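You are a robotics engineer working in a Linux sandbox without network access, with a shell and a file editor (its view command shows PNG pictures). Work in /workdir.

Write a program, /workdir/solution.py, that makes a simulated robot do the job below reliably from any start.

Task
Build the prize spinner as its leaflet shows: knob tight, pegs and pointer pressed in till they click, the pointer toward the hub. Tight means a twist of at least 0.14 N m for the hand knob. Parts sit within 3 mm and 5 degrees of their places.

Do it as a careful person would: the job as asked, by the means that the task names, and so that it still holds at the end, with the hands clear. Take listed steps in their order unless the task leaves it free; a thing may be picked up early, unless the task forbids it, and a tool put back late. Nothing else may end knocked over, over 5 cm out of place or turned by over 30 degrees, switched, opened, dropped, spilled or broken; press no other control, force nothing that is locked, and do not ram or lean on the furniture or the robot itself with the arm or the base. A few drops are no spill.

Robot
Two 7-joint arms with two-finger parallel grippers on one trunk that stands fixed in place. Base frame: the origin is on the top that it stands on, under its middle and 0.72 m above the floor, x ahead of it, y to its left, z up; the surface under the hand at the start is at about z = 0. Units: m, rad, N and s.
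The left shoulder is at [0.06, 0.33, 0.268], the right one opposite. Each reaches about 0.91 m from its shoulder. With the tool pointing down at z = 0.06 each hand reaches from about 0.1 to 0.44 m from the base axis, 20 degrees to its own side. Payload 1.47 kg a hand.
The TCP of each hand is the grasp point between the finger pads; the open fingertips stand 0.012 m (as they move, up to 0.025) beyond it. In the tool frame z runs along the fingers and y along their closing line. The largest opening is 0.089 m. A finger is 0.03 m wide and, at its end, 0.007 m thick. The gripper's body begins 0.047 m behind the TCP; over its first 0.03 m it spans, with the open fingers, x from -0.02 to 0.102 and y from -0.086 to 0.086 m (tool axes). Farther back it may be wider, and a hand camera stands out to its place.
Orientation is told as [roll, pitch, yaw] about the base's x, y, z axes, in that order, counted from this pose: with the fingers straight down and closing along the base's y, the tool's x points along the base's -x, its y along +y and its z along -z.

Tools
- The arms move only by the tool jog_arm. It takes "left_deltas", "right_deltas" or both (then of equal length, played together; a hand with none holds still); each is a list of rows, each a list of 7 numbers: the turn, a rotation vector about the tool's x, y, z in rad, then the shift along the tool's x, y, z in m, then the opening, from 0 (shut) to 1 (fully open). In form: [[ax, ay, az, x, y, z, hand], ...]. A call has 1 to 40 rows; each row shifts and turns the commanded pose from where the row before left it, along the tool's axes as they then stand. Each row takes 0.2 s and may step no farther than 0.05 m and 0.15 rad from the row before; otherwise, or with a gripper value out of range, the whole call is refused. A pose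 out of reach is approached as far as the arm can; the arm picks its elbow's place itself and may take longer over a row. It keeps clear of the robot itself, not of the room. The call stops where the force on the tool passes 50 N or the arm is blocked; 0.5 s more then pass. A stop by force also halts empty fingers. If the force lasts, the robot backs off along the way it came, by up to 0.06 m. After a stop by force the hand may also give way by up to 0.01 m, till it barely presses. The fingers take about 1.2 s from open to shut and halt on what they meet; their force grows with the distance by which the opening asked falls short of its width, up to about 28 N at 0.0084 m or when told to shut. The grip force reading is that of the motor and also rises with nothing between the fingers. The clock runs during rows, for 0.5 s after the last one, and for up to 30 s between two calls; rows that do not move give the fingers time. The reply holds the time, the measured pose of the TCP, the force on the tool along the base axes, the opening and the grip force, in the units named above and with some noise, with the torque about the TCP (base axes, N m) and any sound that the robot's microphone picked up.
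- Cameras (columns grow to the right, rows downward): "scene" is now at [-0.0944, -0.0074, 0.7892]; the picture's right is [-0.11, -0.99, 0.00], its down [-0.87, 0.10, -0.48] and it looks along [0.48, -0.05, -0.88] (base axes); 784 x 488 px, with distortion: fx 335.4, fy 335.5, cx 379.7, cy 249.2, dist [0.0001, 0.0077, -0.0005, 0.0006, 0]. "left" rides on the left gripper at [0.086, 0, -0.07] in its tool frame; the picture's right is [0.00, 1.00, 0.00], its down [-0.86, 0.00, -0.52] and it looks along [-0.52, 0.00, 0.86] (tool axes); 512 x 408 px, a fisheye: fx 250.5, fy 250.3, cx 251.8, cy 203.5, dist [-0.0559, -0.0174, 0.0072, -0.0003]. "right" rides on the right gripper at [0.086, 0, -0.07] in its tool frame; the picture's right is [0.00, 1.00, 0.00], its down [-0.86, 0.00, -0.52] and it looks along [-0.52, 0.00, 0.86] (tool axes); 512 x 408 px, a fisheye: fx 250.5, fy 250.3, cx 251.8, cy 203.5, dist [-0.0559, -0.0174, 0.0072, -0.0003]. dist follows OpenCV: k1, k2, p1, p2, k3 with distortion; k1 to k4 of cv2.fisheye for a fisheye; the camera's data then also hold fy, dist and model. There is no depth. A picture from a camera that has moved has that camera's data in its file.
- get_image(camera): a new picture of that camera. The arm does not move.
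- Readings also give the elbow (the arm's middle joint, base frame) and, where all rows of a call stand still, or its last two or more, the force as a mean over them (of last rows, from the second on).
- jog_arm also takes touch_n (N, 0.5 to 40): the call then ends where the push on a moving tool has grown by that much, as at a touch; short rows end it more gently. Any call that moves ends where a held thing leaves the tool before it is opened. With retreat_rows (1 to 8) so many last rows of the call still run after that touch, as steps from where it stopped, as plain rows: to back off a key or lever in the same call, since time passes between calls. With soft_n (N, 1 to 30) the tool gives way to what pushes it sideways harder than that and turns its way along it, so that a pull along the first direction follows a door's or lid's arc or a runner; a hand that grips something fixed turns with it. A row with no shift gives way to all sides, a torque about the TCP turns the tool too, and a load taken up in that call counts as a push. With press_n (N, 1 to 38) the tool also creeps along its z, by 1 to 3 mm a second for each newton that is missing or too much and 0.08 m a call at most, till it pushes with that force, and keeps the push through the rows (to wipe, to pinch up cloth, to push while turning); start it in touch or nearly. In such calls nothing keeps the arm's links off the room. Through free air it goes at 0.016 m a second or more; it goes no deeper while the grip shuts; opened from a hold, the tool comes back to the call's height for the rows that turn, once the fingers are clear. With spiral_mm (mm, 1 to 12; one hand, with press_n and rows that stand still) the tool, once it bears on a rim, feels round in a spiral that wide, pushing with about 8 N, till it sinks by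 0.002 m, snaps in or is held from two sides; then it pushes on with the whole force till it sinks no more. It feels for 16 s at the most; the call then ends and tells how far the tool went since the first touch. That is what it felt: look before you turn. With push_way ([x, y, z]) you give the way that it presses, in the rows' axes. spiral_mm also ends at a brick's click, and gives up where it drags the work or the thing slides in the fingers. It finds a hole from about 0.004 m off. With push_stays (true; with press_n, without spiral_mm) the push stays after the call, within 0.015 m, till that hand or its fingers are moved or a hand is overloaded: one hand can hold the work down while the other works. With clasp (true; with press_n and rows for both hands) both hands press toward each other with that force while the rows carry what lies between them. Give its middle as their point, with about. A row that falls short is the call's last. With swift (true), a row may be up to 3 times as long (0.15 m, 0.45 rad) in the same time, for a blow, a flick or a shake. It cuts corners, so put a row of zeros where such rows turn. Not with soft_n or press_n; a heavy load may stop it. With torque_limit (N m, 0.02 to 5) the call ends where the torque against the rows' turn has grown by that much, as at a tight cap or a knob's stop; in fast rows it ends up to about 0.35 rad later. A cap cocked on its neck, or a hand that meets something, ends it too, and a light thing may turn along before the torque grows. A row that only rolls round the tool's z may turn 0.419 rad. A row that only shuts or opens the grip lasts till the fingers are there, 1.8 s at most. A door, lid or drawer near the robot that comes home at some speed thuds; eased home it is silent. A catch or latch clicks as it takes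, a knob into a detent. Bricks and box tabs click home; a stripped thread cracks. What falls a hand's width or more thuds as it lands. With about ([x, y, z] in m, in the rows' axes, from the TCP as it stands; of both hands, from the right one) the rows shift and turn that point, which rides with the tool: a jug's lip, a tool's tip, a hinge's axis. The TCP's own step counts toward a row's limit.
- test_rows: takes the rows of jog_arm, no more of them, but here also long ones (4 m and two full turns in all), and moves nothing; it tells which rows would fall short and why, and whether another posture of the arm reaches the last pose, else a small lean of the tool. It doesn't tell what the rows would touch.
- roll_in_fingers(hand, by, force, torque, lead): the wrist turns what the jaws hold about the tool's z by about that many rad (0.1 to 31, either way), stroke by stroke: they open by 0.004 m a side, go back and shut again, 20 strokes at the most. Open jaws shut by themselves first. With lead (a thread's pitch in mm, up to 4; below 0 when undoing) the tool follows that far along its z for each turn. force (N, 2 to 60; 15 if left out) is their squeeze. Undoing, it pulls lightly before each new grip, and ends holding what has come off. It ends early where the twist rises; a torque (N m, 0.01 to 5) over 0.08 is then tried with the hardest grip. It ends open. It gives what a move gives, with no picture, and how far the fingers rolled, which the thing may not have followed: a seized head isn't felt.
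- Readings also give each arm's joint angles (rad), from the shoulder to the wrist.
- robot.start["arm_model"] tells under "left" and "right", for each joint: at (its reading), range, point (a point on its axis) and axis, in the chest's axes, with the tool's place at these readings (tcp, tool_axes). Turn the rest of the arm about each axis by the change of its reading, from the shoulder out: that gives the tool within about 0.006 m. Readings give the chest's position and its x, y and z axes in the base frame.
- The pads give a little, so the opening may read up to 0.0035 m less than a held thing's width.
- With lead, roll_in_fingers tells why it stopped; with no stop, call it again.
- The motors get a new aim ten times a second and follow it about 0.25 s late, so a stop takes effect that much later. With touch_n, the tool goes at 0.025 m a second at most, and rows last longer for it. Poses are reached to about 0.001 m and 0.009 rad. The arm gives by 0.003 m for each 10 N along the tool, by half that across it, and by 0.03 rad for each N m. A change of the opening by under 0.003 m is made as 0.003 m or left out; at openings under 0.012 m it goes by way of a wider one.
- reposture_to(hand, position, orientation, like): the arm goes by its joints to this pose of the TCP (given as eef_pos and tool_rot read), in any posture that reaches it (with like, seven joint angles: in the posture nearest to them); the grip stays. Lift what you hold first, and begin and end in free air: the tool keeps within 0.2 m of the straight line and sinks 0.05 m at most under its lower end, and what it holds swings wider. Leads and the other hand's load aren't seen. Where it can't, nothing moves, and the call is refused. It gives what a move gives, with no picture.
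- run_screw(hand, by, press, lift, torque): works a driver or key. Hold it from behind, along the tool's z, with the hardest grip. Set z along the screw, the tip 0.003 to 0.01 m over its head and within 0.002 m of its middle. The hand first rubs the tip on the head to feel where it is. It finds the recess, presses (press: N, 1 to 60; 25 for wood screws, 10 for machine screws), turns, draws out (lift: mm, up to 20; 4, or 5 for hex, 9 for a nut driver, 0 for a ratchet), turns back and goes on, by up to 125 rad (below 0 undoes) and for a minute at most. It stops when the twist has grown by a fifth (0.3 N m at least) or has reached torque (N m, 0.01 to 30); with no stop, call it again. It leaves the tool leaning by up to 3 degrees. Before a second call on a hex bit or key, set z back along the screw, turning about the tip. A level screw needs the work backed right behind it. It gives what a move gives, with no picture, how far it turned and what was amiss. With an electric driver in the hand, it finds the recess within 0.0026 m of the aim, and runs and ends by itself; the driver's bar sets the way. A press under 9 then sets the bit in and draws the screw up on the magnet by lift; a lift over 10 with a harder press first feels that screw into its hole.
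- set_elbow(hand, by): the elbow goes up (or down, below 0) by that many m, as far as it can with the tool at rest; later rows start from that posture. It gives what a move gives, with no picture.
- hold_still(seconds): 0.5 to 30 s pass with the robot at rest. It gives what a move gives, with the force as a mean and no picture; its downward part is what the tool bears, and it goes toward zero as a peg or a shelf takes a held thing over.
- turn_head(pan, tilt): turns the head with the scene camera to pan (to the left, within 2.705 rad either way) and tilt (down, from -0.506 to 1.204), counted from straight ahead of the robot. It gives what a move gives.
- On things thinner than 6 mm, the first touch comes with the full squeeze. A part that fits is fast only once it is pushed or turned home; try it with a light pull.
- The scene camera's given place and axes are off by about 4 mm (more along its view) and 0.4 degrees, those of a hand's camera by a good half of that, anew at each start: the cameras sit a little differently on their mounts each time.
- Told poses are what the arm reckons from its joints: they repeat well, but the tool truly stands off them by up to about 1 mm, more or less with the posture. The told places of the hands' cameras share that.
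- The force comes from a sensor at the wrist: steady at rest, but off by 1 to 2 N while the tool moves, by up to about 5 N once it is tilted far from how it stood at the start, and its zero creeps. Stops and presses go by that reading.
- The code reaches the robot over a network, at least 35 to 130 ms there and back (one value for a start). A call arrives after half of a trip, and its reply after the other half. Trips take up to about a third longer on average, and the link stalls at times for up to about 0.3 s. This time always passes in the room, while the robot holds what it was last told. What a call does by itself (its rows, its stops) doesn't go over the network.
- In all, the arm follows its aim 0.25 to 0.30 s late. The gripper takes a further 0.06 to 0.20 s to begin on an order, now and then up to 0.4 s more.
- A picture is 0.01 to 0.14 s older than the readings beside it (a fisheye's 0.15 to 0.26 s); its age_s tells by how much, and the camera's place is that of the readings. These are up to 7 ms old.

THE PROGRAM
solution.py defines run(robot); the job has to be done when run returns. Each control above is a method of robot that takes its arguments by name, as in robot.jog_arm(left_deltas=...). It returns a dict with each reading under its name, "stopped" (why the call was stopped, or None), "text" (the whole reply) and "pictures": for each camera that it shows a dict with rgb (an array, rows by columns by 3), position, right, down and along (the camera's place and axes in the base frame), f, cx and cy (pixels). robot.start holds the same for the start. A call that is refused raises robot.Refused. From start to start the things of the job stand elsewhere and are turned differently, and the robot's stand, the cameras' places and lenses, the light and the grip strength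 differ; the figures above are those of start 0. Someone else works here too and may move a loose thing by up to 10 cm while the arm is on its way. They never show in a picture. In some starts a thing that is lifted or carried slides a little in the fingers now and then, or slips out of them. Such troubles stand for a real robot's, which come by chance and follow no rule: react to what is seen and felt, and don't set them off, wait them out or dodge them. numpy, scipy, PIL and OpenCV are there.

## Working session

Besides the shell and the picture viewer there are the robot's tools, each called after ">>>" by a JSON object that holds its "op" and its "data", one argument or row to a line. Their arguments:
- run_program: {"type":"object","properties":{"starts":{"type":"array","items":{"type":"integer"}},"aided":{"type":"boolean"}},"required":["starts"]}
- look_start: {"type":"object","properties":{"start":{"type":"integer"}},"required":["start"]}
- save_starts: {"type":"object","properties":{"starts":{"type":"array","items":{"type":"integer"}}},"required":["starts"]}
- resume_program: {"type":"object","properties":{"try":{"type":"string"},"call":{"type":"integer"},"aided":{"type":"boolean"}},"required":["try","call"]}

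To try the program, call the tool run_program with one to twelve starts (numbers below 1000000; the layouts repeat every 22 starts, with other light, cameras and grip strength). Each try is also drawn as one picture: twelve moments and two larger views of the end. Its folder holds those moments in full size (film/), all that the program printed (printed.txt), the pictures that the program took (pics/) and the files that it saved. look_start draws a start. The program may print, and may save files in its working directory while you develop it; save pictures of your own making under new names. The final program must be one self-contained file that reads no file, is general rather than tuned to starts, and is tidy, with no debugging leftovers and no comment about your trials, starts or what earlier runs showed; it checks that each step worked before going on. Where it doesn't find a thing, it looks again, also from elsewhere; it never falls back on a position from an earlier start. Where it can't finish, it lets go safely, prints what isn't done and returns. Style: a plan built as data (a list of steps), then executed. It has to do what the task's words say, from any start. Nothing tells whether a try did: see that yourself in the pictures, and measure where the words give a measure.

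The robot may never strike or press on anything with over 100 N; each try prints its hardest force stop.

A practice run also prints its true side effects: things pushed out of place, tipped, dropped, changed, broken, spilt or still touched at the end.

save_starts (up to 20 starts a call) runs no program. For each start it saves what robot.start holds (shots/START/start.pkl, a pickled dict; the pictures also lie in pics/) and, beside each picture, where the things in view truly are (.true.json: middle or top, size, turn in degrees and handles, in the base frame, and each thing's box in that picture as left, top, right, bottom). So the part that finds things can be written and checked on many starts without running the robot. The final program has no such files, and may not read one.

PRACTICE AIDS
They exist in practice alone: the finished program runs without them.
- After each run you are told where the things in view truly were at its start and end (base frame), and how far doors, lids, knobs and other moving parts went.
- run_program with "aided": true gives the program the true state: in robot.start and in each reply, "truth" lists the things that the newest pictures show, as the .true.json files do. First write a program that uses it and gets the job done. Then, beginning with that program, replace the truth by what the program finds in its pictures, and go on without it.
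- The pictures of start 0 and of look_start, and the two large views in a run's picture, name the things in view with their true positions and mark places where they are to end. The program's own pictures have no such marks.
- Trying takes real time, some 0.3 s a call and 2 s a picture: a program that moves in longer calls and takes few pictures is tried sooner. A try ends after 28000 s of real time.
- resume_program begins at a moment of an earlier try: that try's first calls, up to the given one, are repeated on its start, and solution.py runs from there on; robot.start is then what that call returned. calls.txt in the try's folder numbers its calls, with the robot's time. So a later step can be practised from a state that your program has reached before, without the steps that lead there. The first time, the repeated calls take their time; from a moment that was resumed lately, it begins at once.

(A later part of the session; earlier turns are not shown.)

View /workdir/v/p7.png

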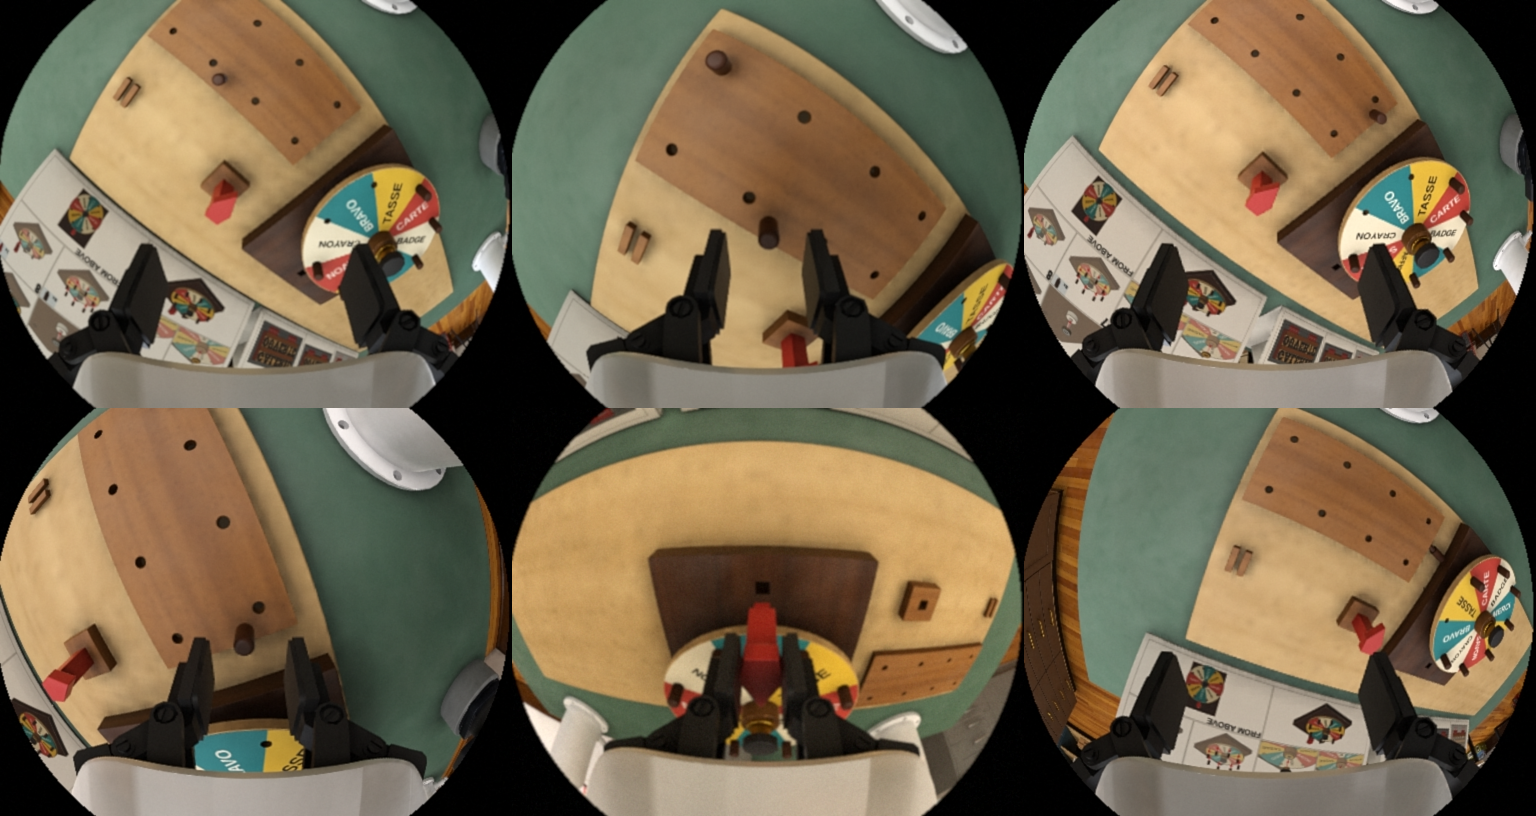

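```bash
cd /workdir && wc -l src/*.py && cat src/a_geometry.py src/b_seeing.py
```

```text
  188 src/a_geometry.py
  156 src/b_seeing.py
  191 src/c_kit.py
  231 src/d_hands.py
  563 src/e_work.py
   64 src/f_plan.py
 1393 total
"""Builds the prize spinner with two arms, guided by the hand cameras.

The steps are listed in PLAN at the end of the file.  Units: m, rad, N, s.
"""
import math
import time
from dataclasses import dataclass, field
from functools import cached_property

import cv2
import numpy as np
from scipy.ndimage import gaussian_filter1d
from scipy.spatial.transform import Rotation

MM = 0.001
X, Y, UP = np.eye(3)
TOOL_DOWN = np.diag([-1.0, 1.0, -1.0])


class Trouble(Exception):
    """A step cannot be carried on."""


# ------------------------------------------------------------------ geometry

def turn(vector):
    return Rotation.from_rotvec(vector).as_matrix()


def turn_vector(matrix):
    return Rotation.from_matrix(matrix).as_rotvec()


def unit(vector):
    return vector / (np.linalg.norm(vector, axis=-1, keepdims=True) + 1e-12)


def level(vector):
    return vector * [1, 1, 0]


def heading(angle):
    return np.array([math.cos(angle), math.sin(angle), 0.0])


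def bearing(vector):
    return math.atan2(vector[1], vector[0])


def wrap(angle, period=2 * math.pi):
    return (angle + period / 2) % period - period / 2


def sunflower(number):
    """The numbered point of a pattern that fills the ground around its middle evenly."""
    return 0.25 * MM * math.sqrt(number) * heading(2.4 * number)


def swing(a, b):
    """The shortest turn from direction a to direction b."""
    axis = np.cross(a, b)
    return turn(unit(axis) * math.atan2(np.linalg.norm(axis), np.dot(a, b)))


def downward(yaw, lean=0.0):
    """Tool axes with the fingers down; lean tips them about their closing line."""
    return turn(UP * yaw) @ turn(Y * lean) @ TOOL_DOWN


@dataclass
class Pose:
    at: np.ndarray
    axes: np.ndarray = field(default_factory=lambda: np.eye(3))

    def __matmul__(self, other):
        return Pose(self.place(other.at), self.axes @ other.axes)

    def place(self, points):
        return points @ self.axes.T + self.at

    def inverse(self):
        return Pose(-self.at @ self.axes, self.axes.T)

    def shifted(self, by):
        return Pose(self.at + by, self.axes)

    def spun(self, angle):
        """Turned about the plumb line through its origin."""
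        return Pose(self.at, turn(UP * angle) @ self.axes)

    def nudged(self, change):
        """Shifted by change[:3] and turned by change[3:] along its own axes."""
        return self @ Pose(change[:3], turn(change[3:]))

    @property
    def yaw(self):
        return bearing((swing(self.axes[:, 2], UP) @ self.axes)[:, 0])

    @property
    def tilt(self):
        return math.acos(np.clip(self.axes[2, 2], -1, 1))


def tool_yaw(tool):
    return Pose(tool.at, tool.axes @ TOOL_DOWN).yaw


# -------------------------------------------------------------------- shapes

def circle(radius, count=24, middle=(0, 0)):
    """A polygon whose sides touch the circle."""
    angles = np.arange(count) * 2 * math.pi / count
    return np.c_[np.cos(angles), np.sin(angles)] * radius / math.cos(math.pi / count) + middle


def rectangle(x0, x1, y0, y1):
    return np.array([[x0, y0], [x1, y0], [x1, y1], [x0, y1]], float)


def trace(corners, z, spacing=3.0, closed=True):
    """Points and tangents (rows of six) along a level polygon given in mm."""
    corners = np.c_[corners, np.full(len(corners), z)]
    ends = np.roll(corners, -1, 0) if closed else corners[1:]
    rows = []
    for a, b in zip(corners, ends):
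        count = max(1, round(np.linalg.norm(b - a) / spacing))
        rows += [np.r_[(a + (b - a) * (i + 0.5) / count) * MM, unit(b - a)] for i in range(count)]
    return np.array(rows)


class Prism:
    """An upright convex solid; its corners (anticlockwise) and heights are in mm."""

    def __init__(self, corners, low, high, spacing=3.0, domed=False):
        self.top, self.bottom = trace(corners, high, spacing), trace(corners, low, spacing)
        self.domed = domed
        self.corners = np.c_[corners, np.zeros(len(corners))] * MM
        self.sides = unit(np.cross(np.roll(self.corners, -1, 0) - self.corners, UP))
        self.normals = np.r_[self.sides, [UP, -UP]]
        self.limits = np.r_[(self.sides * self.corners).sum(1), high * MM, -low * MM]
        count = max(1, round((high - low) / spacing))
        self.heights = (low + (high - low) * (np.arange(count) + 0.5) / count) * MM

    def edges(self, eye):
        """Its rims, and the upright edges that bound it as seen from eye."""
        facing = ((eye - self.corners) * self.sides).sum(1) > 0
        uprights = [np.r_[corner + UP * z, UP]
                    for corner in self.corners[facing != np.roll(facing, 1)] for z in self.heights]
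        top = self.top
        if self.domed:
            top = top[((eye - top[:, :3]) * np.cross(top[:, 3:], UP)).sum(1) < 0]
        return np.r_[top, self.bottom, np.reshape(uprights, (-1, 6))]

    def hides(self, points, eye, margin):
        outside = points @ self.normals.T - self.limits - margin
        rate = (eye - points) @ self.normals.T + 1e-12
        crossing = -outside / rate
        enters = np.where(rate < 0, crossing, 0).max(1)
        leaves = np.where(rate > 0, crossing, 1).min(1)
        return np.maximum(enters, 0) < np.minimum(leaves, 1)


class Shape:
    """Solids, and marks (rims of holes, printed lines) on their upper faces."""

    def __init__(self, solids, marks=(), plain=()):
        self.solids = list(solids) + list(plain)
        self.outlined = solids
        self.marks = np.concatenate([np.zeros((0, 6)), *marks])

    def hides(self, points, eye, margin):
        hidden = np.zeros(len(points), bool)
        for solid in self.solids:
            hidden |= solid.hides(points, eye, margin)
        return hidden

    def edges(self, eye):
        """Points and tangents of the edges that show from eye, in its own axes."""
        edges = np.concatenate([self.marks] + [solid.edges(eye) for solid in self.outlined])
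        return edges[~self.hides(edges[:, :3], eye, -0.15 * MM)]


def finger_shape(width):
    half = width / MM / 2
    sections = ((half + 0.8, half + 9, -20, 25), (half + 0.8, half + 14, -20, 8), (half + 1, half + 38, -60, -17))
    return Shape([Prism(rectangle(-15, 15, *sorted((side * inner, side * outer))), low, high, 100)
                  for side in (-1, 1) for inner, outer, low, high in sections])


# -------------------------------------------------------------------- seeing

def told_pose(picture):
    u, _, vt = np.linalg.svd(np.array([picture["right"], picture["down"], picture["along"]]).T)
    return Pose(np.array(picture["position"], float), u @ vt)


class View:
    """One picture of a hand's fisheye camera."""

    LAST_ROW = 335
    WIDEST_ANGLE = 0.98

    def __init__(self, picture, tool, mount):
        self.image = picture["rgb"].astype(np.float32)
        self.focal = np.array([picture["f"], picture["fy"]])
        self.centre = np.array([picture["cx"], picture["cy"]])
        self.distortion = np.r_[picture["dist"][:4][::-1], 1]
        self.told = told_pose(picture)
        self.camera = self.told.nudged(mount)
        self.tool = tool
        self.blinds = []        # shapes and poses of what is in the way

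    @cached_property
    def board_colour(self):
        """The colour of the tan board, against which other colours are judged."""
        pixels = self.image[:self.LAST_ROW:4, ::4].reshape(-1, 3) + 1
        green, blue = pixels[:, 1:].T / pixels[:, 0]
        tan = pixels[(green > 0.72) & (green < 1.03) & (blue > 0.36) & (blue < 0.72) & (pixels[:, 0] > 70)]
        if len(tan) < 50:
            return np.array([200.0, 170.0, 115.0])
        return np.median(tan[tan[:, 1] >= np.percentile(tan[:, 1], 40)], axis=0)

    def project(self, points, camera=None):
        camera = camera or self.camera
        local = (points - camera.at) @ camera.axes
        across = np.hypot(local[..., 0], local[..., 1]) + 1e-12
        angle = np.arctan2(across, local[..., 2])
        spread = angle * np.polyval(self.distortion, np.minimum(angle, 1.3) ** 2) / across
        return local[..., :2] * spread[..., None] * self.focal + self.centre

    def frames(self, points):
        pixels = self.project(points)
        ahead = unit(points - self.camera.at) @ self.camera.axes[:, 2]
        return ((ahead > math.cos(self.WIDEST_ANGLE)) & (pixels > 5).all(-1)
                & (pixels < [self.image.shape[1] - 6, self.LAST_ROW]).all(-1))

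    def shows(self, points, blinds=()):
        shown = self.frames(points)
        for shape, pose in [*self.blinds, *blinds]:
            back = pose.inverse()
            shown &= ~shape.hides(back.place(points), back.place(self.camera.at), 0.8 * MM)
        return shown

    def sample(self, pixels):
        pixels = pixels.astype(np.float32)
        return cv2.remap(self.image, pixels[..., 0], pixels[..., 1], cv2.INTER_CUBIC)

    def match(self, shape, pose, reach, blinds=()):
        """Pairs the shape's visible edges with picture edges up to reach pixels away."""
        edges = shape.edges(pose.inverse().place(self.camera.at))
        edges = edges[self.shows(pose.place(edges[:, :3]), blinds)]
        if not len(edges):
            return Matches(self, np.zeros((0, 3)), *np.zeros((2, 0, 2)), np.zeros(0))
        pixels = self.project(pose.place(edges[:, :3]))
        along = unit(self.project(pose.place(edges[:, :3] + 0.1 * MM * edges[:, 3:])) - pixels)
        across = along[:, ::-1] * [1, -1]
        steps = np.arange(-reach - 2, reach + 2.01, 0.25)
        line = pixels[:, None] + steps[:, None] * across[:, None]
        profile = sum(self.sample(line + side * along[:, None]) for side in (-0.8, 0, 0.8)) / 3
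        slope = 4 * np.linalg.norm(gaussian_filter1d(profile, 2.5, axis=1, order=1), axis=2)
        before, peak, after = slope[:, :-2], slope[:, 1:-1], slope[:, 2:]
        steps = steps[1:-1]
        is_peak = (peak >= before) & (peak > after) & (abs(steps) <= reach)
        merit = is_peak * peak * np.exp(-0.5 * (steps / (0.7 * reach)) ** 2)
        best = np.arange(len(edges)), merit.argmax(1)
        bend = np.minimum(before[best] - 2 * peak[best] + after[best], -1e-6)
        offset = steps[best[1]] + 0.25 * np.clip(0.5 * (before[best] - after[best]) / bend, -1, 1)
        contrast = is_peak[best] * peak[best] / (4 + 0.06 * profile.mean((1, 2)))
        return Matches(self, edges[:, :3], pixels + offset[:, None] * across, across, np.clip(contrast, 0, 1) ** 2)


@dataclass
class Matches:
    view: View
    points: np.ndarray
    pixels: np.ndarray
    across: np.ndarray
    weights: np.ndarray

    def misses(self, pose, camera=None):
        return ((self.view.project(pose.place(self.points), camera) - self.pixels) * self.across).sum(1)


@dataclass
class Sighting:
    pose: Pose
    support: float      # share of the visible edges that the picture confirms
    count: int          # number of visible edge points


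def solve(misses, weights, change, spread, scale):
    """Improves change by robust least squares; its parts are expected to lie within spread."""
    spread = np.asarray(spread, float)
    free = np.flatnonzero(spread)
    change = change.copy()
    for _ in range(3):
        now = misses(change)
        slopes = np.array([misses(change + 1e-6 * np.eye(len(spread))[i]) - now for i in free]).T / 1e-6
        trust = weights / (scale ** 2 + now ** 2)
        normal = slopes.T @ (slopes * trust[:, None]) + np.diag(spread[free] ** -2)
        change[free] -= np.linalg.solve(normal, slopes.T @ (trust * now) + change[free] / spread[free] ** 2)
    return change


def fit(views, shape, guess, spread, reach=5, blinds=()):
    """Moves the shape from guess until its edges lie on those in the views."""
    def misses(change):
        return np.concatenate([matches.misses(guess.nudged(change)) for matches in found])

    change = np.zeros(6)
    for limit in [r for r in (12, 8, 5, 3, 2) if r <= reach] + [1.5, 1.5]:
        found = [view.match(shape, guess.nudged(change), limit, blinds) for view in views]
        weights = np.concatenate([matches.weights for matches in found])
        if len(weights) < 6:
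            return Sighting(guess, 0.0, len(weights))
        change = solve(misses, weights, change, spread, limit / 4)
    support = np.mean((abs(misses(change)) < 0.9) * np.sqrt(weights))
    return Sighting(guess.nudged(change), float(support), len(weights))


def finger_middle(view, width):
    """Where along the tool's y the middle between the fingertips shows, or None if they are unclear."""
    places = []
    for side in (-1, 1):
        edge = np.array([[0.015, side * (width / 2 + 0.0073), z, *UP] for z in np.linspace(0.017, 0.023, 8)])
        sighting = fit([view], Shape([], [edge]), view.tool, [0, 2 * MM, 0, 0, 0, 0], 3)
        if sighting.support < 0.8:
            return None
        places.append((view.tool.inverse() @ sighting.pose).at[1])
    return np.mean(places) if abs(places[0] - places[1]) < 2.5 * MM else None


def calibrate(views, shape, guess):
    """Finds how the camera really sits on its mount, from views of one thing that lies still."""
    def misses(change):
        return np.concatenate([m.misses(guess.nudged(change[:6]), m.view.told.nudged(change[6:])) for m in found])

    found = [view.match(shape, fit([view], shape, guess, FREE, 8).pose, 1.5) for view in views]
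    weights = np.concatenate([matches.weights for matches in found])
    change = np.zeros(12)
    for scale in (3, 1, 0.5, 0.4):
        change = solve(misses, weights, change, FREE + [1 * MM] * 3 + [0.002] * 3, scale)
    return change[6:], guess.nudged(change[:6]), float(np.median(abs(misses(change))))
```

```bash
cd /workdir && cat src/c_kit.py
```

```text
# ------------------------------------------------------------------- the kit

TABLE, BOARD, RACK, RAILS, DECK = 0.0, 0.012, 0.014, 0.020, 0.036     # heights that things stand at

SLIDE = [5 * MM, 5 * MM, 0, 0, 0, 0]
SLIDE_AND_TURN = [5 * MM, 5 * MM, 0, 0, 0, 0.1]
ON_BOARD = [5 * MM, 5 * MM, 1 * MM, 0.003, 0.003, 0.1]
FREE = [10 * MM] * 3 + [0.05] * 3


@dataclass
class Part:
    """A piece of the kit.  Its origin lies on its axis, at its lower end."""
    name: str
    shape: Shape
    face: Prism             # the solid whose top face is searched for
    swatches: tuple         # (points, colour range) pairs that tell it from other things
    rests: tuple            # heights at which it may stand, the usual one first
    clarity: float          # the least support for a sighting
    width: float = 0.0      # between the pads
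    grip_height: float = 0.0    # of the fingertips over its lower end
    bored: bool = False
    turns: tuple = (0.0,)   # the turns that are searched
    cell: float = 1 * MM        # the step of the search

    @property
    def height(self):
        return max(solid.top[0, 2] for solid in self.shape.solids)

    @property
    def round(self):
        return len(self.turns) == 1 and self.cell <= MM


def swatch(corners, z, brightness, red, blue):
    """A colour relative to the board: ranges of brightness, log red/green and log blue/green."""
    return trace(corners, z, 100)[:, :3], np.array([brightness, red, blue])


def ring(name, radius, height, grip_height, rests, *colour):
    body = Prism(circle(radius), 0, height)
    shape = Shape([body], [trace(circle(4.1, 12), height)])
    face = swatch(circle(0.7 * radius, 12), height, *colour)
    return Part(name, shape, body, (face,), rests, 0.65, 2 * radius * MM, grip_height * MM, bored=True)


SECTOR = math.pi / 4
HOLES = np.array([0.080 * heading((k + 0.5) * SECTOR) + 0.009 * UP for k in range(8)])
SOCKET = np.array([0.113, 0.0, 0.0])


def make_wheel():
    disc, hub = Prism(circle(95, 72), 0, 9, 8), Prism(circle(17.8), 9, 26.6)
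    marks = [trace(circle(4.25, 12), 26.6)]
    for hole in HOLES[:, :2] / MM:
        marks.append(trace(circle(3.5, 10, hole), 9))
        marks += [trace(np.outer(span, unit(hole)), 9, 4, False) for span in ((42, 74), (86, 92))]
    teal, red = ((0.4, 1.2), (-1.5, -0.45), (0.1, 0.7)), ((0.35, 1.2), (0.35, 1.3), (-0.1, 0.6))
    spots = np.array([heading(a)[:2] * r for a in (-0.25, 0.25, math.pi - 0.25, math.pi + 0.25) for r in (62, 88)])
    swatches = tuple((np.c_[points, np.full(len(points), 9)] * MM, np.array(colour))
                     for points, colour in ((spots, teal), (spots[:, ::-1], red)))
    return Part("wheel", Shape([hub], marks, [disc]), disc, swatches, (BOARD,), 0.65, 0.035, 0.012, cell=2.5 * MM)


def make_plinth():
    slab = Prism(rectangle(-90, 140, -90, 90), -22, 0, 8)
    shape = Shape([slab, Prism(circle(3.85, 12), 0, 54.8)], [trace(rectangle(107.7, 118.3, -5.3, 5.3), 0, 1.5)])
    wood = swatch(circle(70, 12, (25, 0)), 0, (0.25, 0.8), (-0.15, 0.3), (0.05, 0.45))
    return Part("plinth", shape, slab, (wood,), (DECK,), 0.62, turns=np.radians(np.arange(-88, 90, 2)), cell=2.5 * MM)


def make_pointer():
    corners = np.array([[-24.6, 0], [-4.2, -10.9], [11.8, -7.9], [11.8, 7.9], [-4.2, 10.9]])
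    head = Prism(corners, 52.5, 64, 2)
    shape = Shape([head, Prism(rectangle(-7.8, 7.8, -7.8, 7.8), 12.5, 52.5), Prism(rectangle(-5, 5, -5, 5), 0, 12.5, 2)])
    red = swatch(0.5 * corners, 64, (0.25, 1.1), (0.45, 1.8), (0, 0.6))
    return Part("pointer", shape, head, (red,), (RACK,), 0.6, 0.022, 0.0465, turns=np.radians(np.arange(-180, 180, 10)))


def make_peg():
    body = Prism(circle(5.8), 8, 27.4, 1.5, domed=True)
    wood = swatch(circle(2.5, 6), 28.5, (0.12, 0.95), (-0.2, 0.5), (-0.3, 0.45))
    return Part("peg", Shape([body, Prism(circle(3.1, 16), 0, 8, 1.5)]), body, (wood,), (RACK,), 0.88, 0.0116, 0.013, cell=0.7 * MM)


def make_knob():
    body = Prism(circle(15.2), 10.6, 20.5)
    grey = [swatch(circle(r, 12), 20.5, (0.1, 0.75), (-0.35, 0.05), (0.15, 0.55)) for r in (2, 10)]
    return Part("knob", Shape([body], plain=[Prism(circle(8.5), 0, 10.6)]), body, tuple(grey), (BOARD, TABLE), 0.6, 0.031, 0.009)


PLINTH, WHEEL, POINTER, PEG, KNOB = make_plinth(), make_wheel(), make_pointer(), make_peg(), make_knob()
COLLAR = ring("collar", 14.9, 14, 5, (BOARD, TABLE), (1.0, 2.4), (-0.35, 0), (0.15, 0.55))
BEARING = ring("bearing", 11.6, 9, 2, (BOARD, TABLE), (0.55, 2.2), (-0.35, 0), (0.15, 0.55))
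WASHER = ring("washer", 12.7, 4, 0, (RAILS, BOARD, TABLE), (0.25, 1.7), (-0.35, 0.35), (-1.5, 0.1))
RACK_SHAPE = Shape([Prism(circle(40), -20, 6.5)])


# ------------------------------------------------------------------- finding

def colours(view, points):
    """Brightness, log red/green and log blue/green at the points, relative to the board."""
    rgb = (view.sample(view.project(points)[None])[0].clip(0) + 2) / view.board_colour
    return np.c_[rgb.mean(1), np.log(rgb[:, [0, 2]] / rgb[:, [1]])]


def has_colours(view, part, pose, blinds=()):
    for points, limits in part.swatches:
        points = pose.place(points)
        points = points[view.shows(points, blinds)]
        if len(points) < 2:
            return False
        seen = colours(view, points)
        if np.mean(((seen >= limits[:, 0]) & (seen <= limits[:, 1])).all(1)) < 0.7:
            return False
    if part.bored:
        bore = colours(view, pose.place(trace(circle(1.5, 4), part.face.top[0, 2] / MM)[:, :3]))
        return bore[:, 0].min() < 0.55 * np.percentile(seen[:, 0], 20) or np.median(bore[:, 2]) > seen[:, 2].max() + 0.3
    return True


def outline_places(view, part, rest, middle, reach, count):
    """Poses within reach of middle at which the picture's edges best follow the part's top face."""
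    outline = part.face.top
    margin = math.ceil(np.linalg.norm(outline[:, :2], axis=1).max() / part.cell) + 1
    half = math.ceil(reach / part.cell) + margin
    offsets = np.arange(-half, half + 1) * part.cell
    grid = np.dstack([*np.meshgrid(middle[0] + offsets, middle[1] + offsets), np.full([len(offsets)] * 2, rest)])
    lifted = grid + UP * outline[0, 2]
    plan = cv2.GaussianBlur(view.sample(view.project(lifted)), (0, 0), 0.8)
    slope = cv2.Sobel(plan, cv2.CV_32F, 1, 0, scale=1 / 8) + 1j * cv2.Sobel(plan, cv2.CV_32F, 0, 1, scale=1 / 8)
    floor = (2 + 0.02 * plan.mean(2)) ** 2
    grain = view.frames(lifted) * (slope ** 2).sum(2) / ((abs(slope) ** 2).sum(2) + floor)
    grain = np.dstack([grain.real, grain.imag]).astype(np.float32)
    scores = []
    for angle in part.turns:
        points, along = outline[:, :3] @ turn(UP * angle).T, outline[:, 3:] @ turn(UP * angle).T
        across = -(along[:, 0] + 1j * along[:, 1]) ** 2
        stencil = np.zeros((2 * margin + 1, 2 * margin + 1, 2), np.float32)
        columns, rows = (np.round(points[:, :2] / part.cell).astype(int) + margin).T
        np.add.at(stencil, (rows, columns), np.c_[across.real, across.imag] / len(points))
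        scores.append(cv2.matchTemplate(grain, stencil, cv2.TM_CCORR))
    best, which = np.max(scores, axis=0), np.argmax(scores, axis=0)
    rows, columns = np.nonzero((best == cv2.dilate(best, np.ones((7, 7)))) & (best > 0.15))
    return [Pose(grid[rows[i] + margin, columns[i] + margin], turn(UP * part.turns[which[rows[i], columns[i]]]))
            for i in np.argsort(-best[rows, columns])[:count]]


def stand(pose):
    """The rack that hides the foot of a part standing in it."""
    return [(RACK_SHAPE, pose)] if abs(pose.at[2] - RACK) < MM else []


def settle_wheel(view, guess, spread, blinds=()):
    """Fits the wheel in the turn, nearest to that of guess, at which its colours come right."""
    sightings = [fit([view], WHEEL.shape, guess.nudged(np.r_[0, 0, 0, UP * angle]), spread, 5, blinds)
                 for angle in np.radians([0, -15, 15, -7, 7, 22])]
    best = max(sightings, key=lambda sighting: sighting.support)
    for sectors in (0, 1, -1, 2):
        pose = best.pose.nudged(np.r_[0, 0, 0, UP * sectors * SECTOR])
        if has_colours(view, WHEEL, pose, blinds):
            return Sighting(pose, best.support, best.count)
    return Sighting(guess, 0.0, 0)


def find(view, part, middle, reach, blinds=(), rests=None):
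    """Every such part that stands within reach of middle, the clearest first."""
    clarity = part.clarity - 0.15 * (reach < 0.03)
    spread = ON_BOARD if part.cell > MM else SLIDE_AND_TURN if len(part.turns) > 1 else SLIDE

    def merit(sighting):
        return sighting.support + 0.12 * (abs(sighting.pose.at[2] - part.rests[0]) < MM)

    def direction(sighting):
        return unit(sighting.pose.at + UP * part.face.top[0, 2] - view.camera.at)

    found = []
    for rest in rests or part.rests:
        for pose in outline_places(view, part, rest, middle, reach, 60 if part.cell <= MM else 4):
            if part is WHEEL:
                found.append(settle_wheel(view, pose, spread, blinds))
            elif has_colours(view, part, pose, blinds):
                found += [fit([view], part.shape, pose, spread, pixels, [*blinds, *stand(pose)]) for pixels in (3, 5)]
    distinct = []
    for sighting in sorted(found, key=merit, reverse=True):
        if (sighting.support > clarity and sighting.count >= 15 and has_colours(view, part, sighting.pose, blinds)
                and all(np.linalg.norm(direction(sighting) - direction(other)) > 0.05 for other in distinct)):
            distinct.append(sighting)
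    return distinct
```

```bash
cd /workdir && cat src/d_hands.py
```

```text
# --------------------------------------------------------------------- hands

FULL_WIDTH = 0.0888
FINGERTIP = 0.0247      # how far the fingertips stand beyond the TCP
CLEAR_HEIGHT = 0.135    # all that stands on the board is lower than this
SIDEWAYS_GIVE = 0.3     # a loaded arm yields outward by this share of what it yields upward


@dataclass
class Load:
    part: Part
    hold: Pose          # the part in the tool's axes
    home: Pose          # where the part stood


class Hand:
    """One arm.  It keeps track of the pose that was commanded, as rows build on that."""

    def __init__(self, robot, side):
        self.robot, self.side = robot, side
        self.sign = 1 if side == "left" else -1
        self.shoulder = np.array([0.06, 0.33 * self.sign, 0.268])
        self.mount = np.zeros(6)
        self.camera_places = []     # the tool in the camera's axes, as told with each picture
        self.middles = []           # where the camera saw the middle between the fingers
        self.load = None
        self.clicked = False
        self.read(robot.start)
        self.tare()
        self.opening = self.width
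        self.aim = self.tool

    def read(self, reply):
        side = self.side
        rotation = Rotation.from_euler("xyz", reply[side + "_tool_rot"]).as_matrix()
        self.tool = Pose(np.array(reply[side + "_eef_pos"]), rotation @ TOOL_DOWN)
        self.force = np.array(reply[side + "_ft_force"])
        self.torque = np.array(reply[side + "_wrist_torque"])
        self.width = reply[side + "_width"]
        self.squeeze = reply[side + "_grip_force"]
        self.joints = reply[side + "_joint angles"]
        self.stopped = reply["stopped"]
        self.clicked |= any(line.startswith("heard:") and ("snap" in line or "click" in line)
                            for line in reply["text"].splitlines())

    def tare(self):
        """From now on pressure and clicked tell what is new."""
        self.idle, self.clicked = self.force[2], False

    @property
    def pressure(self):
        """How hard the hand pushes down."""
        return self.force[2] - self.idle

    @property
    def carried(self):
        """Where the held part is."""
        return self.tool @ self.load.hold

    def holding_at(self, pose):
        """The tool's pose that puts the held part at pose."""
        return pose @ self.load.hold.inverse()

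    def outward(self, point):
        return bearing(point - self.shoulder)

    def twist(self, pose, near=math.pi):
        """How far the wrist is wound at this pose; it reaches from about 0.3 to 5.9."""
        return near + wrap(tool_yaw(pose) - self.outward(pose.at) - near)

    def path(self, goal, step):
        """Poses on a straight line to goal, turning the way that the wrist can go."""
        start = self.aim
        twist_from = self.twist(start, math.pi + self.sign * self.joints[6])
        small = np.linalg.norm(turn_vector(start.axes.T @ goal.axes)) < 0.2
        twist_to = self.twist(goal, twist_from if small else math.pi)
        lean_from, lean_to = (turn_vector(swing(-UP, pose.axes[:, 2])) for pose in (start, goal))
        count = max(1, math.ceil(np.linalg.norm(goal.at - start.at) / step))
        while True:
            poses = []
            for share in np.linspace(0, 1, count + 1):
                at = start.at + share * (goal.at - start.at)
                yaw = self.outward(at) + twist_from + share * (twist_to - twist_from)
                poses.append(Pose(at, turn(lean_from + share * (lean_to - lean_from)) @ downward(yaw)))
            if all(np.linalg.norm(turn_vector(a.axes.T @ b.axes)) < 0.145 for a, b in zip(poses, poses[1:])):
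                return poses[1:]
            count += 1

    def jog(self, poses, **options):
        """Runs through the poses, one a row."""
        rows, before = [], self.aim
        for pose in poses:
            step = before.inverse() @ pose
            rows.append([*map(float, np.r_[turn_vector(step.axes), step.at]), min(1.0, self.opening / FULL_WIDTH)])
            before = pose
        for first in range(0, len(rows), 40):
            self.read(self.robot.jog_arm(**{self.side + "_deltas": rows[first:first + 40]}, **options))
            if self.stopped:
                break
        self.aim = self.tool if self.stopped or "press_n" in options else poses[-1]
        if self.load and self.opening == 0 and self.width < self.load.part.width / 2:
            part, self.load = self.load.part, None
            raise Trouble(f"the {part.name} slipped out of the fingers")

    def move(self, goal, step=0.04):
        """Goes to goal through free air and makes sure that it got there."""
        for _ in range(3):
            self.jog(self.path(goal, step))
            if self.stopped:
                raise Trouble(f"the {self.side} arm was stopped: {self.stopped}")
            error = self.tool.at - goal.at
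            error_turn = turn_vector(self.tool.axes @ goal.axes.T)
            if np.linalg.norm(error) < 1.8 * MM and np.linalg.norm(error_turn) < 0.015:
                self.aim = Pose(goal.at + 0.25 * error, turn(0.25 * error_turn) @ goal.axes)
                return
            print("   resync", self.side, error / MM, error_turn)  #dbg
            self.aim = self.tool
        raise Trouble(f"the {self.side} hand cannot reach {np.round(goal.at, 3)}")

    def feel_to(self, goal, newtons):
        """Goes slowly toward goal; tells whether it got there without meeting that force."""
        self.jog(self.path(goal, 0.004), touch_n=newtons)
        return not self.stopped

    def rise(self):
        """Goes straight up until the fingers and their load clear everything."""
        lowest = min(self.aim.at[2] - FINGERTIP, self.carried.at[2] if self.load else math.inf)
        if lowest < CLEAR_HEIGHT - 0.005:
            self.move(self.aim.shifted(UP * (CLEAR_HEIGHT - lowest)), 0.025)

    def travel(self, goal, opening=None):
        """Goes up, across and down to goal."""
        turning = np.linalg.norm(turn_vector(self.aim.axes.T @ goal.axes)) > 0.3
        if turning or np.linalg.norm(level(goal.at - self.aim.at)) > 0.012:
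            self.rise()
            self.opening = self.opening if opening is None else opening
            hang = max(FINGERTIP, self.tool.at[2] - self.carried.at[2] if self.load else 0)
            if goal.at[2] < CLEAR_HEIGHT + hang - 0.005:
                self.move(Pose(level(goal.at) + UP * (CLEAR_HEIGHT + hang), goal.axes))
        self.opening = self.opening if opening is None else opening
        self.move(goal, 0.03)

    def tap_in(self, mouth, depth):
        """Finds the close fit that the held part enters at mouth by light taps around it; tells whether it is in."""
        self.move(self.holding_at(mouth.shifted(UP * 2 * MM)), 0.01)
        self.tare()
        middle = self.aim.shifted(0.5 * level(mouth.at - self.carried.at))
        sink, taps, lift = 3 * MM, 0, []
        while taps < 36:
            spot = middle.shifted(sunflower(taps) - UP * sink)
            self.jog([spot.shifted(UP * height * MM) for height in lift] + [spot])
            print("     tap", taps, np.round((self.carried.at - mouth.at) / MM, 1), round(self.pressure, 1))  #dbg
            if self.pressure > 1.5:
                sink, taps, lift = sink - MM * (self.pressure > 5), taps + 1, [4, 4, 2]
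            elif mouth.at[2] - self.carried.at[2] < depth:
                sink, lift = sink + 1.2 * MM, []
            else:
                return True
        self.ease(5 * MM)
        return False

    def push(self, anchor, line, step):
        """Presses down step by step, keeping the tool's point anchor on the plumb line through line.

        Yields that point's height after each step.
        """
        stiff = 0.0
        while True:
            before = self.tool.place(anchor)
            astray = level(line - before)
            astray[abs(astray) < 0.5 * MM] = 0
            give = SIDEWAYS_GIVE * stiff * step * heading(self.outward(line))
            self.jog([self.aim.shifted(0.6 * astray - give - UP * step)])
            if self.stopped:
                raise Trouble(f"the {self.side} arm was stopped: {self.stopped}")
            height = self.tool.place(anchor)[2]
            stiff = np.clip(1 - (before[2] - height) / step, 0, 1) * (self.pressure > 1.5)
            print("     push z %.2f F %.1f side %s f %s" % (height / MM, self.pressure, np.round((self.tool.place(anchor) - line)[:2] / MM, 2), self.force[:2]))  #dbg
            yield height

    def wring(self):
        """Twists the held part to and fro about its upright axis, which eases a tight fit."""
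        axis = Pose(self.carried.at)
        arm = axis.inverse() @ self.aim
        self.jog([axis.spun(angle) @ arm for angle in (0.08, 0.14, 0.04, -0.08, -0.14, -0.04, 0)])
        print("     push z %.2f F %.1f side [0 0] f [0 0]" % (self.carried.at[2] / MM, self.pressure))  #dbg

    def tug(self, height):
        """Lifts the held part by up to height, but stops if it is held fast; tells whether it is."""
        self.ease()
        start = self.aim
        for share in np.linspace(0, 1, round(height / (1.4 * MM)) + 1)[1:]:
            self.jog([start.shifted(UP * height * share)])
            print("     tug %.1f %.1f" % ((self.tool.at[2] - start.at[2]) / MM, self.pressure))  #dbg
            if self.pressure < -2:
                self.jog(self.path(start, 3 * MM))
                return True
        return False

    def ease(self, up=0.0):
        """Takes the load off the arm by asking for the pose that it has."""
        self.jog([self.tool.shifted(UP * up * share) for share in ((0.2, 0.5, 1) if up else (0,))])

    def grip(self, opening):
        self.opening = opening
        self.jog([self.aim])

    def release(self, margin=0.012):
        part, self.load = self.load.part, None
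        self.grip(part.width + margin)

    def roll(self, **options):
        self.read(self.robot.roll_in_fingers(hand=self.side, **options))
        self.aim, self.opening = self.tool, self.width

    def look(self):
        """A picture at rest.  The camera's pose is told more finely than the tool's, so the view goes by that."""
        time.sleep(0.45)
        picture = self.robot.get_image(camera=self.side)["pictures"][self.side]
        camera = told_pose(picture)
        self.camera_places.append(camera.inverse() @ self.tool)
        tool = Pose(np.mean([place.at for place in self.camera_places], axis=0),
                    Rotation.from_matrix([place.axes for place in self.camera_places]).mean().as_matrix())
        view = View(picture, camera @ tool, self.mount)
        middle = finger_middle(view, self.width) if self.load else None
        if middle is not None:
            self.middles.append(middle)
        view.blinds.append((finger_shape(self.width), view.tool))
        return view
```

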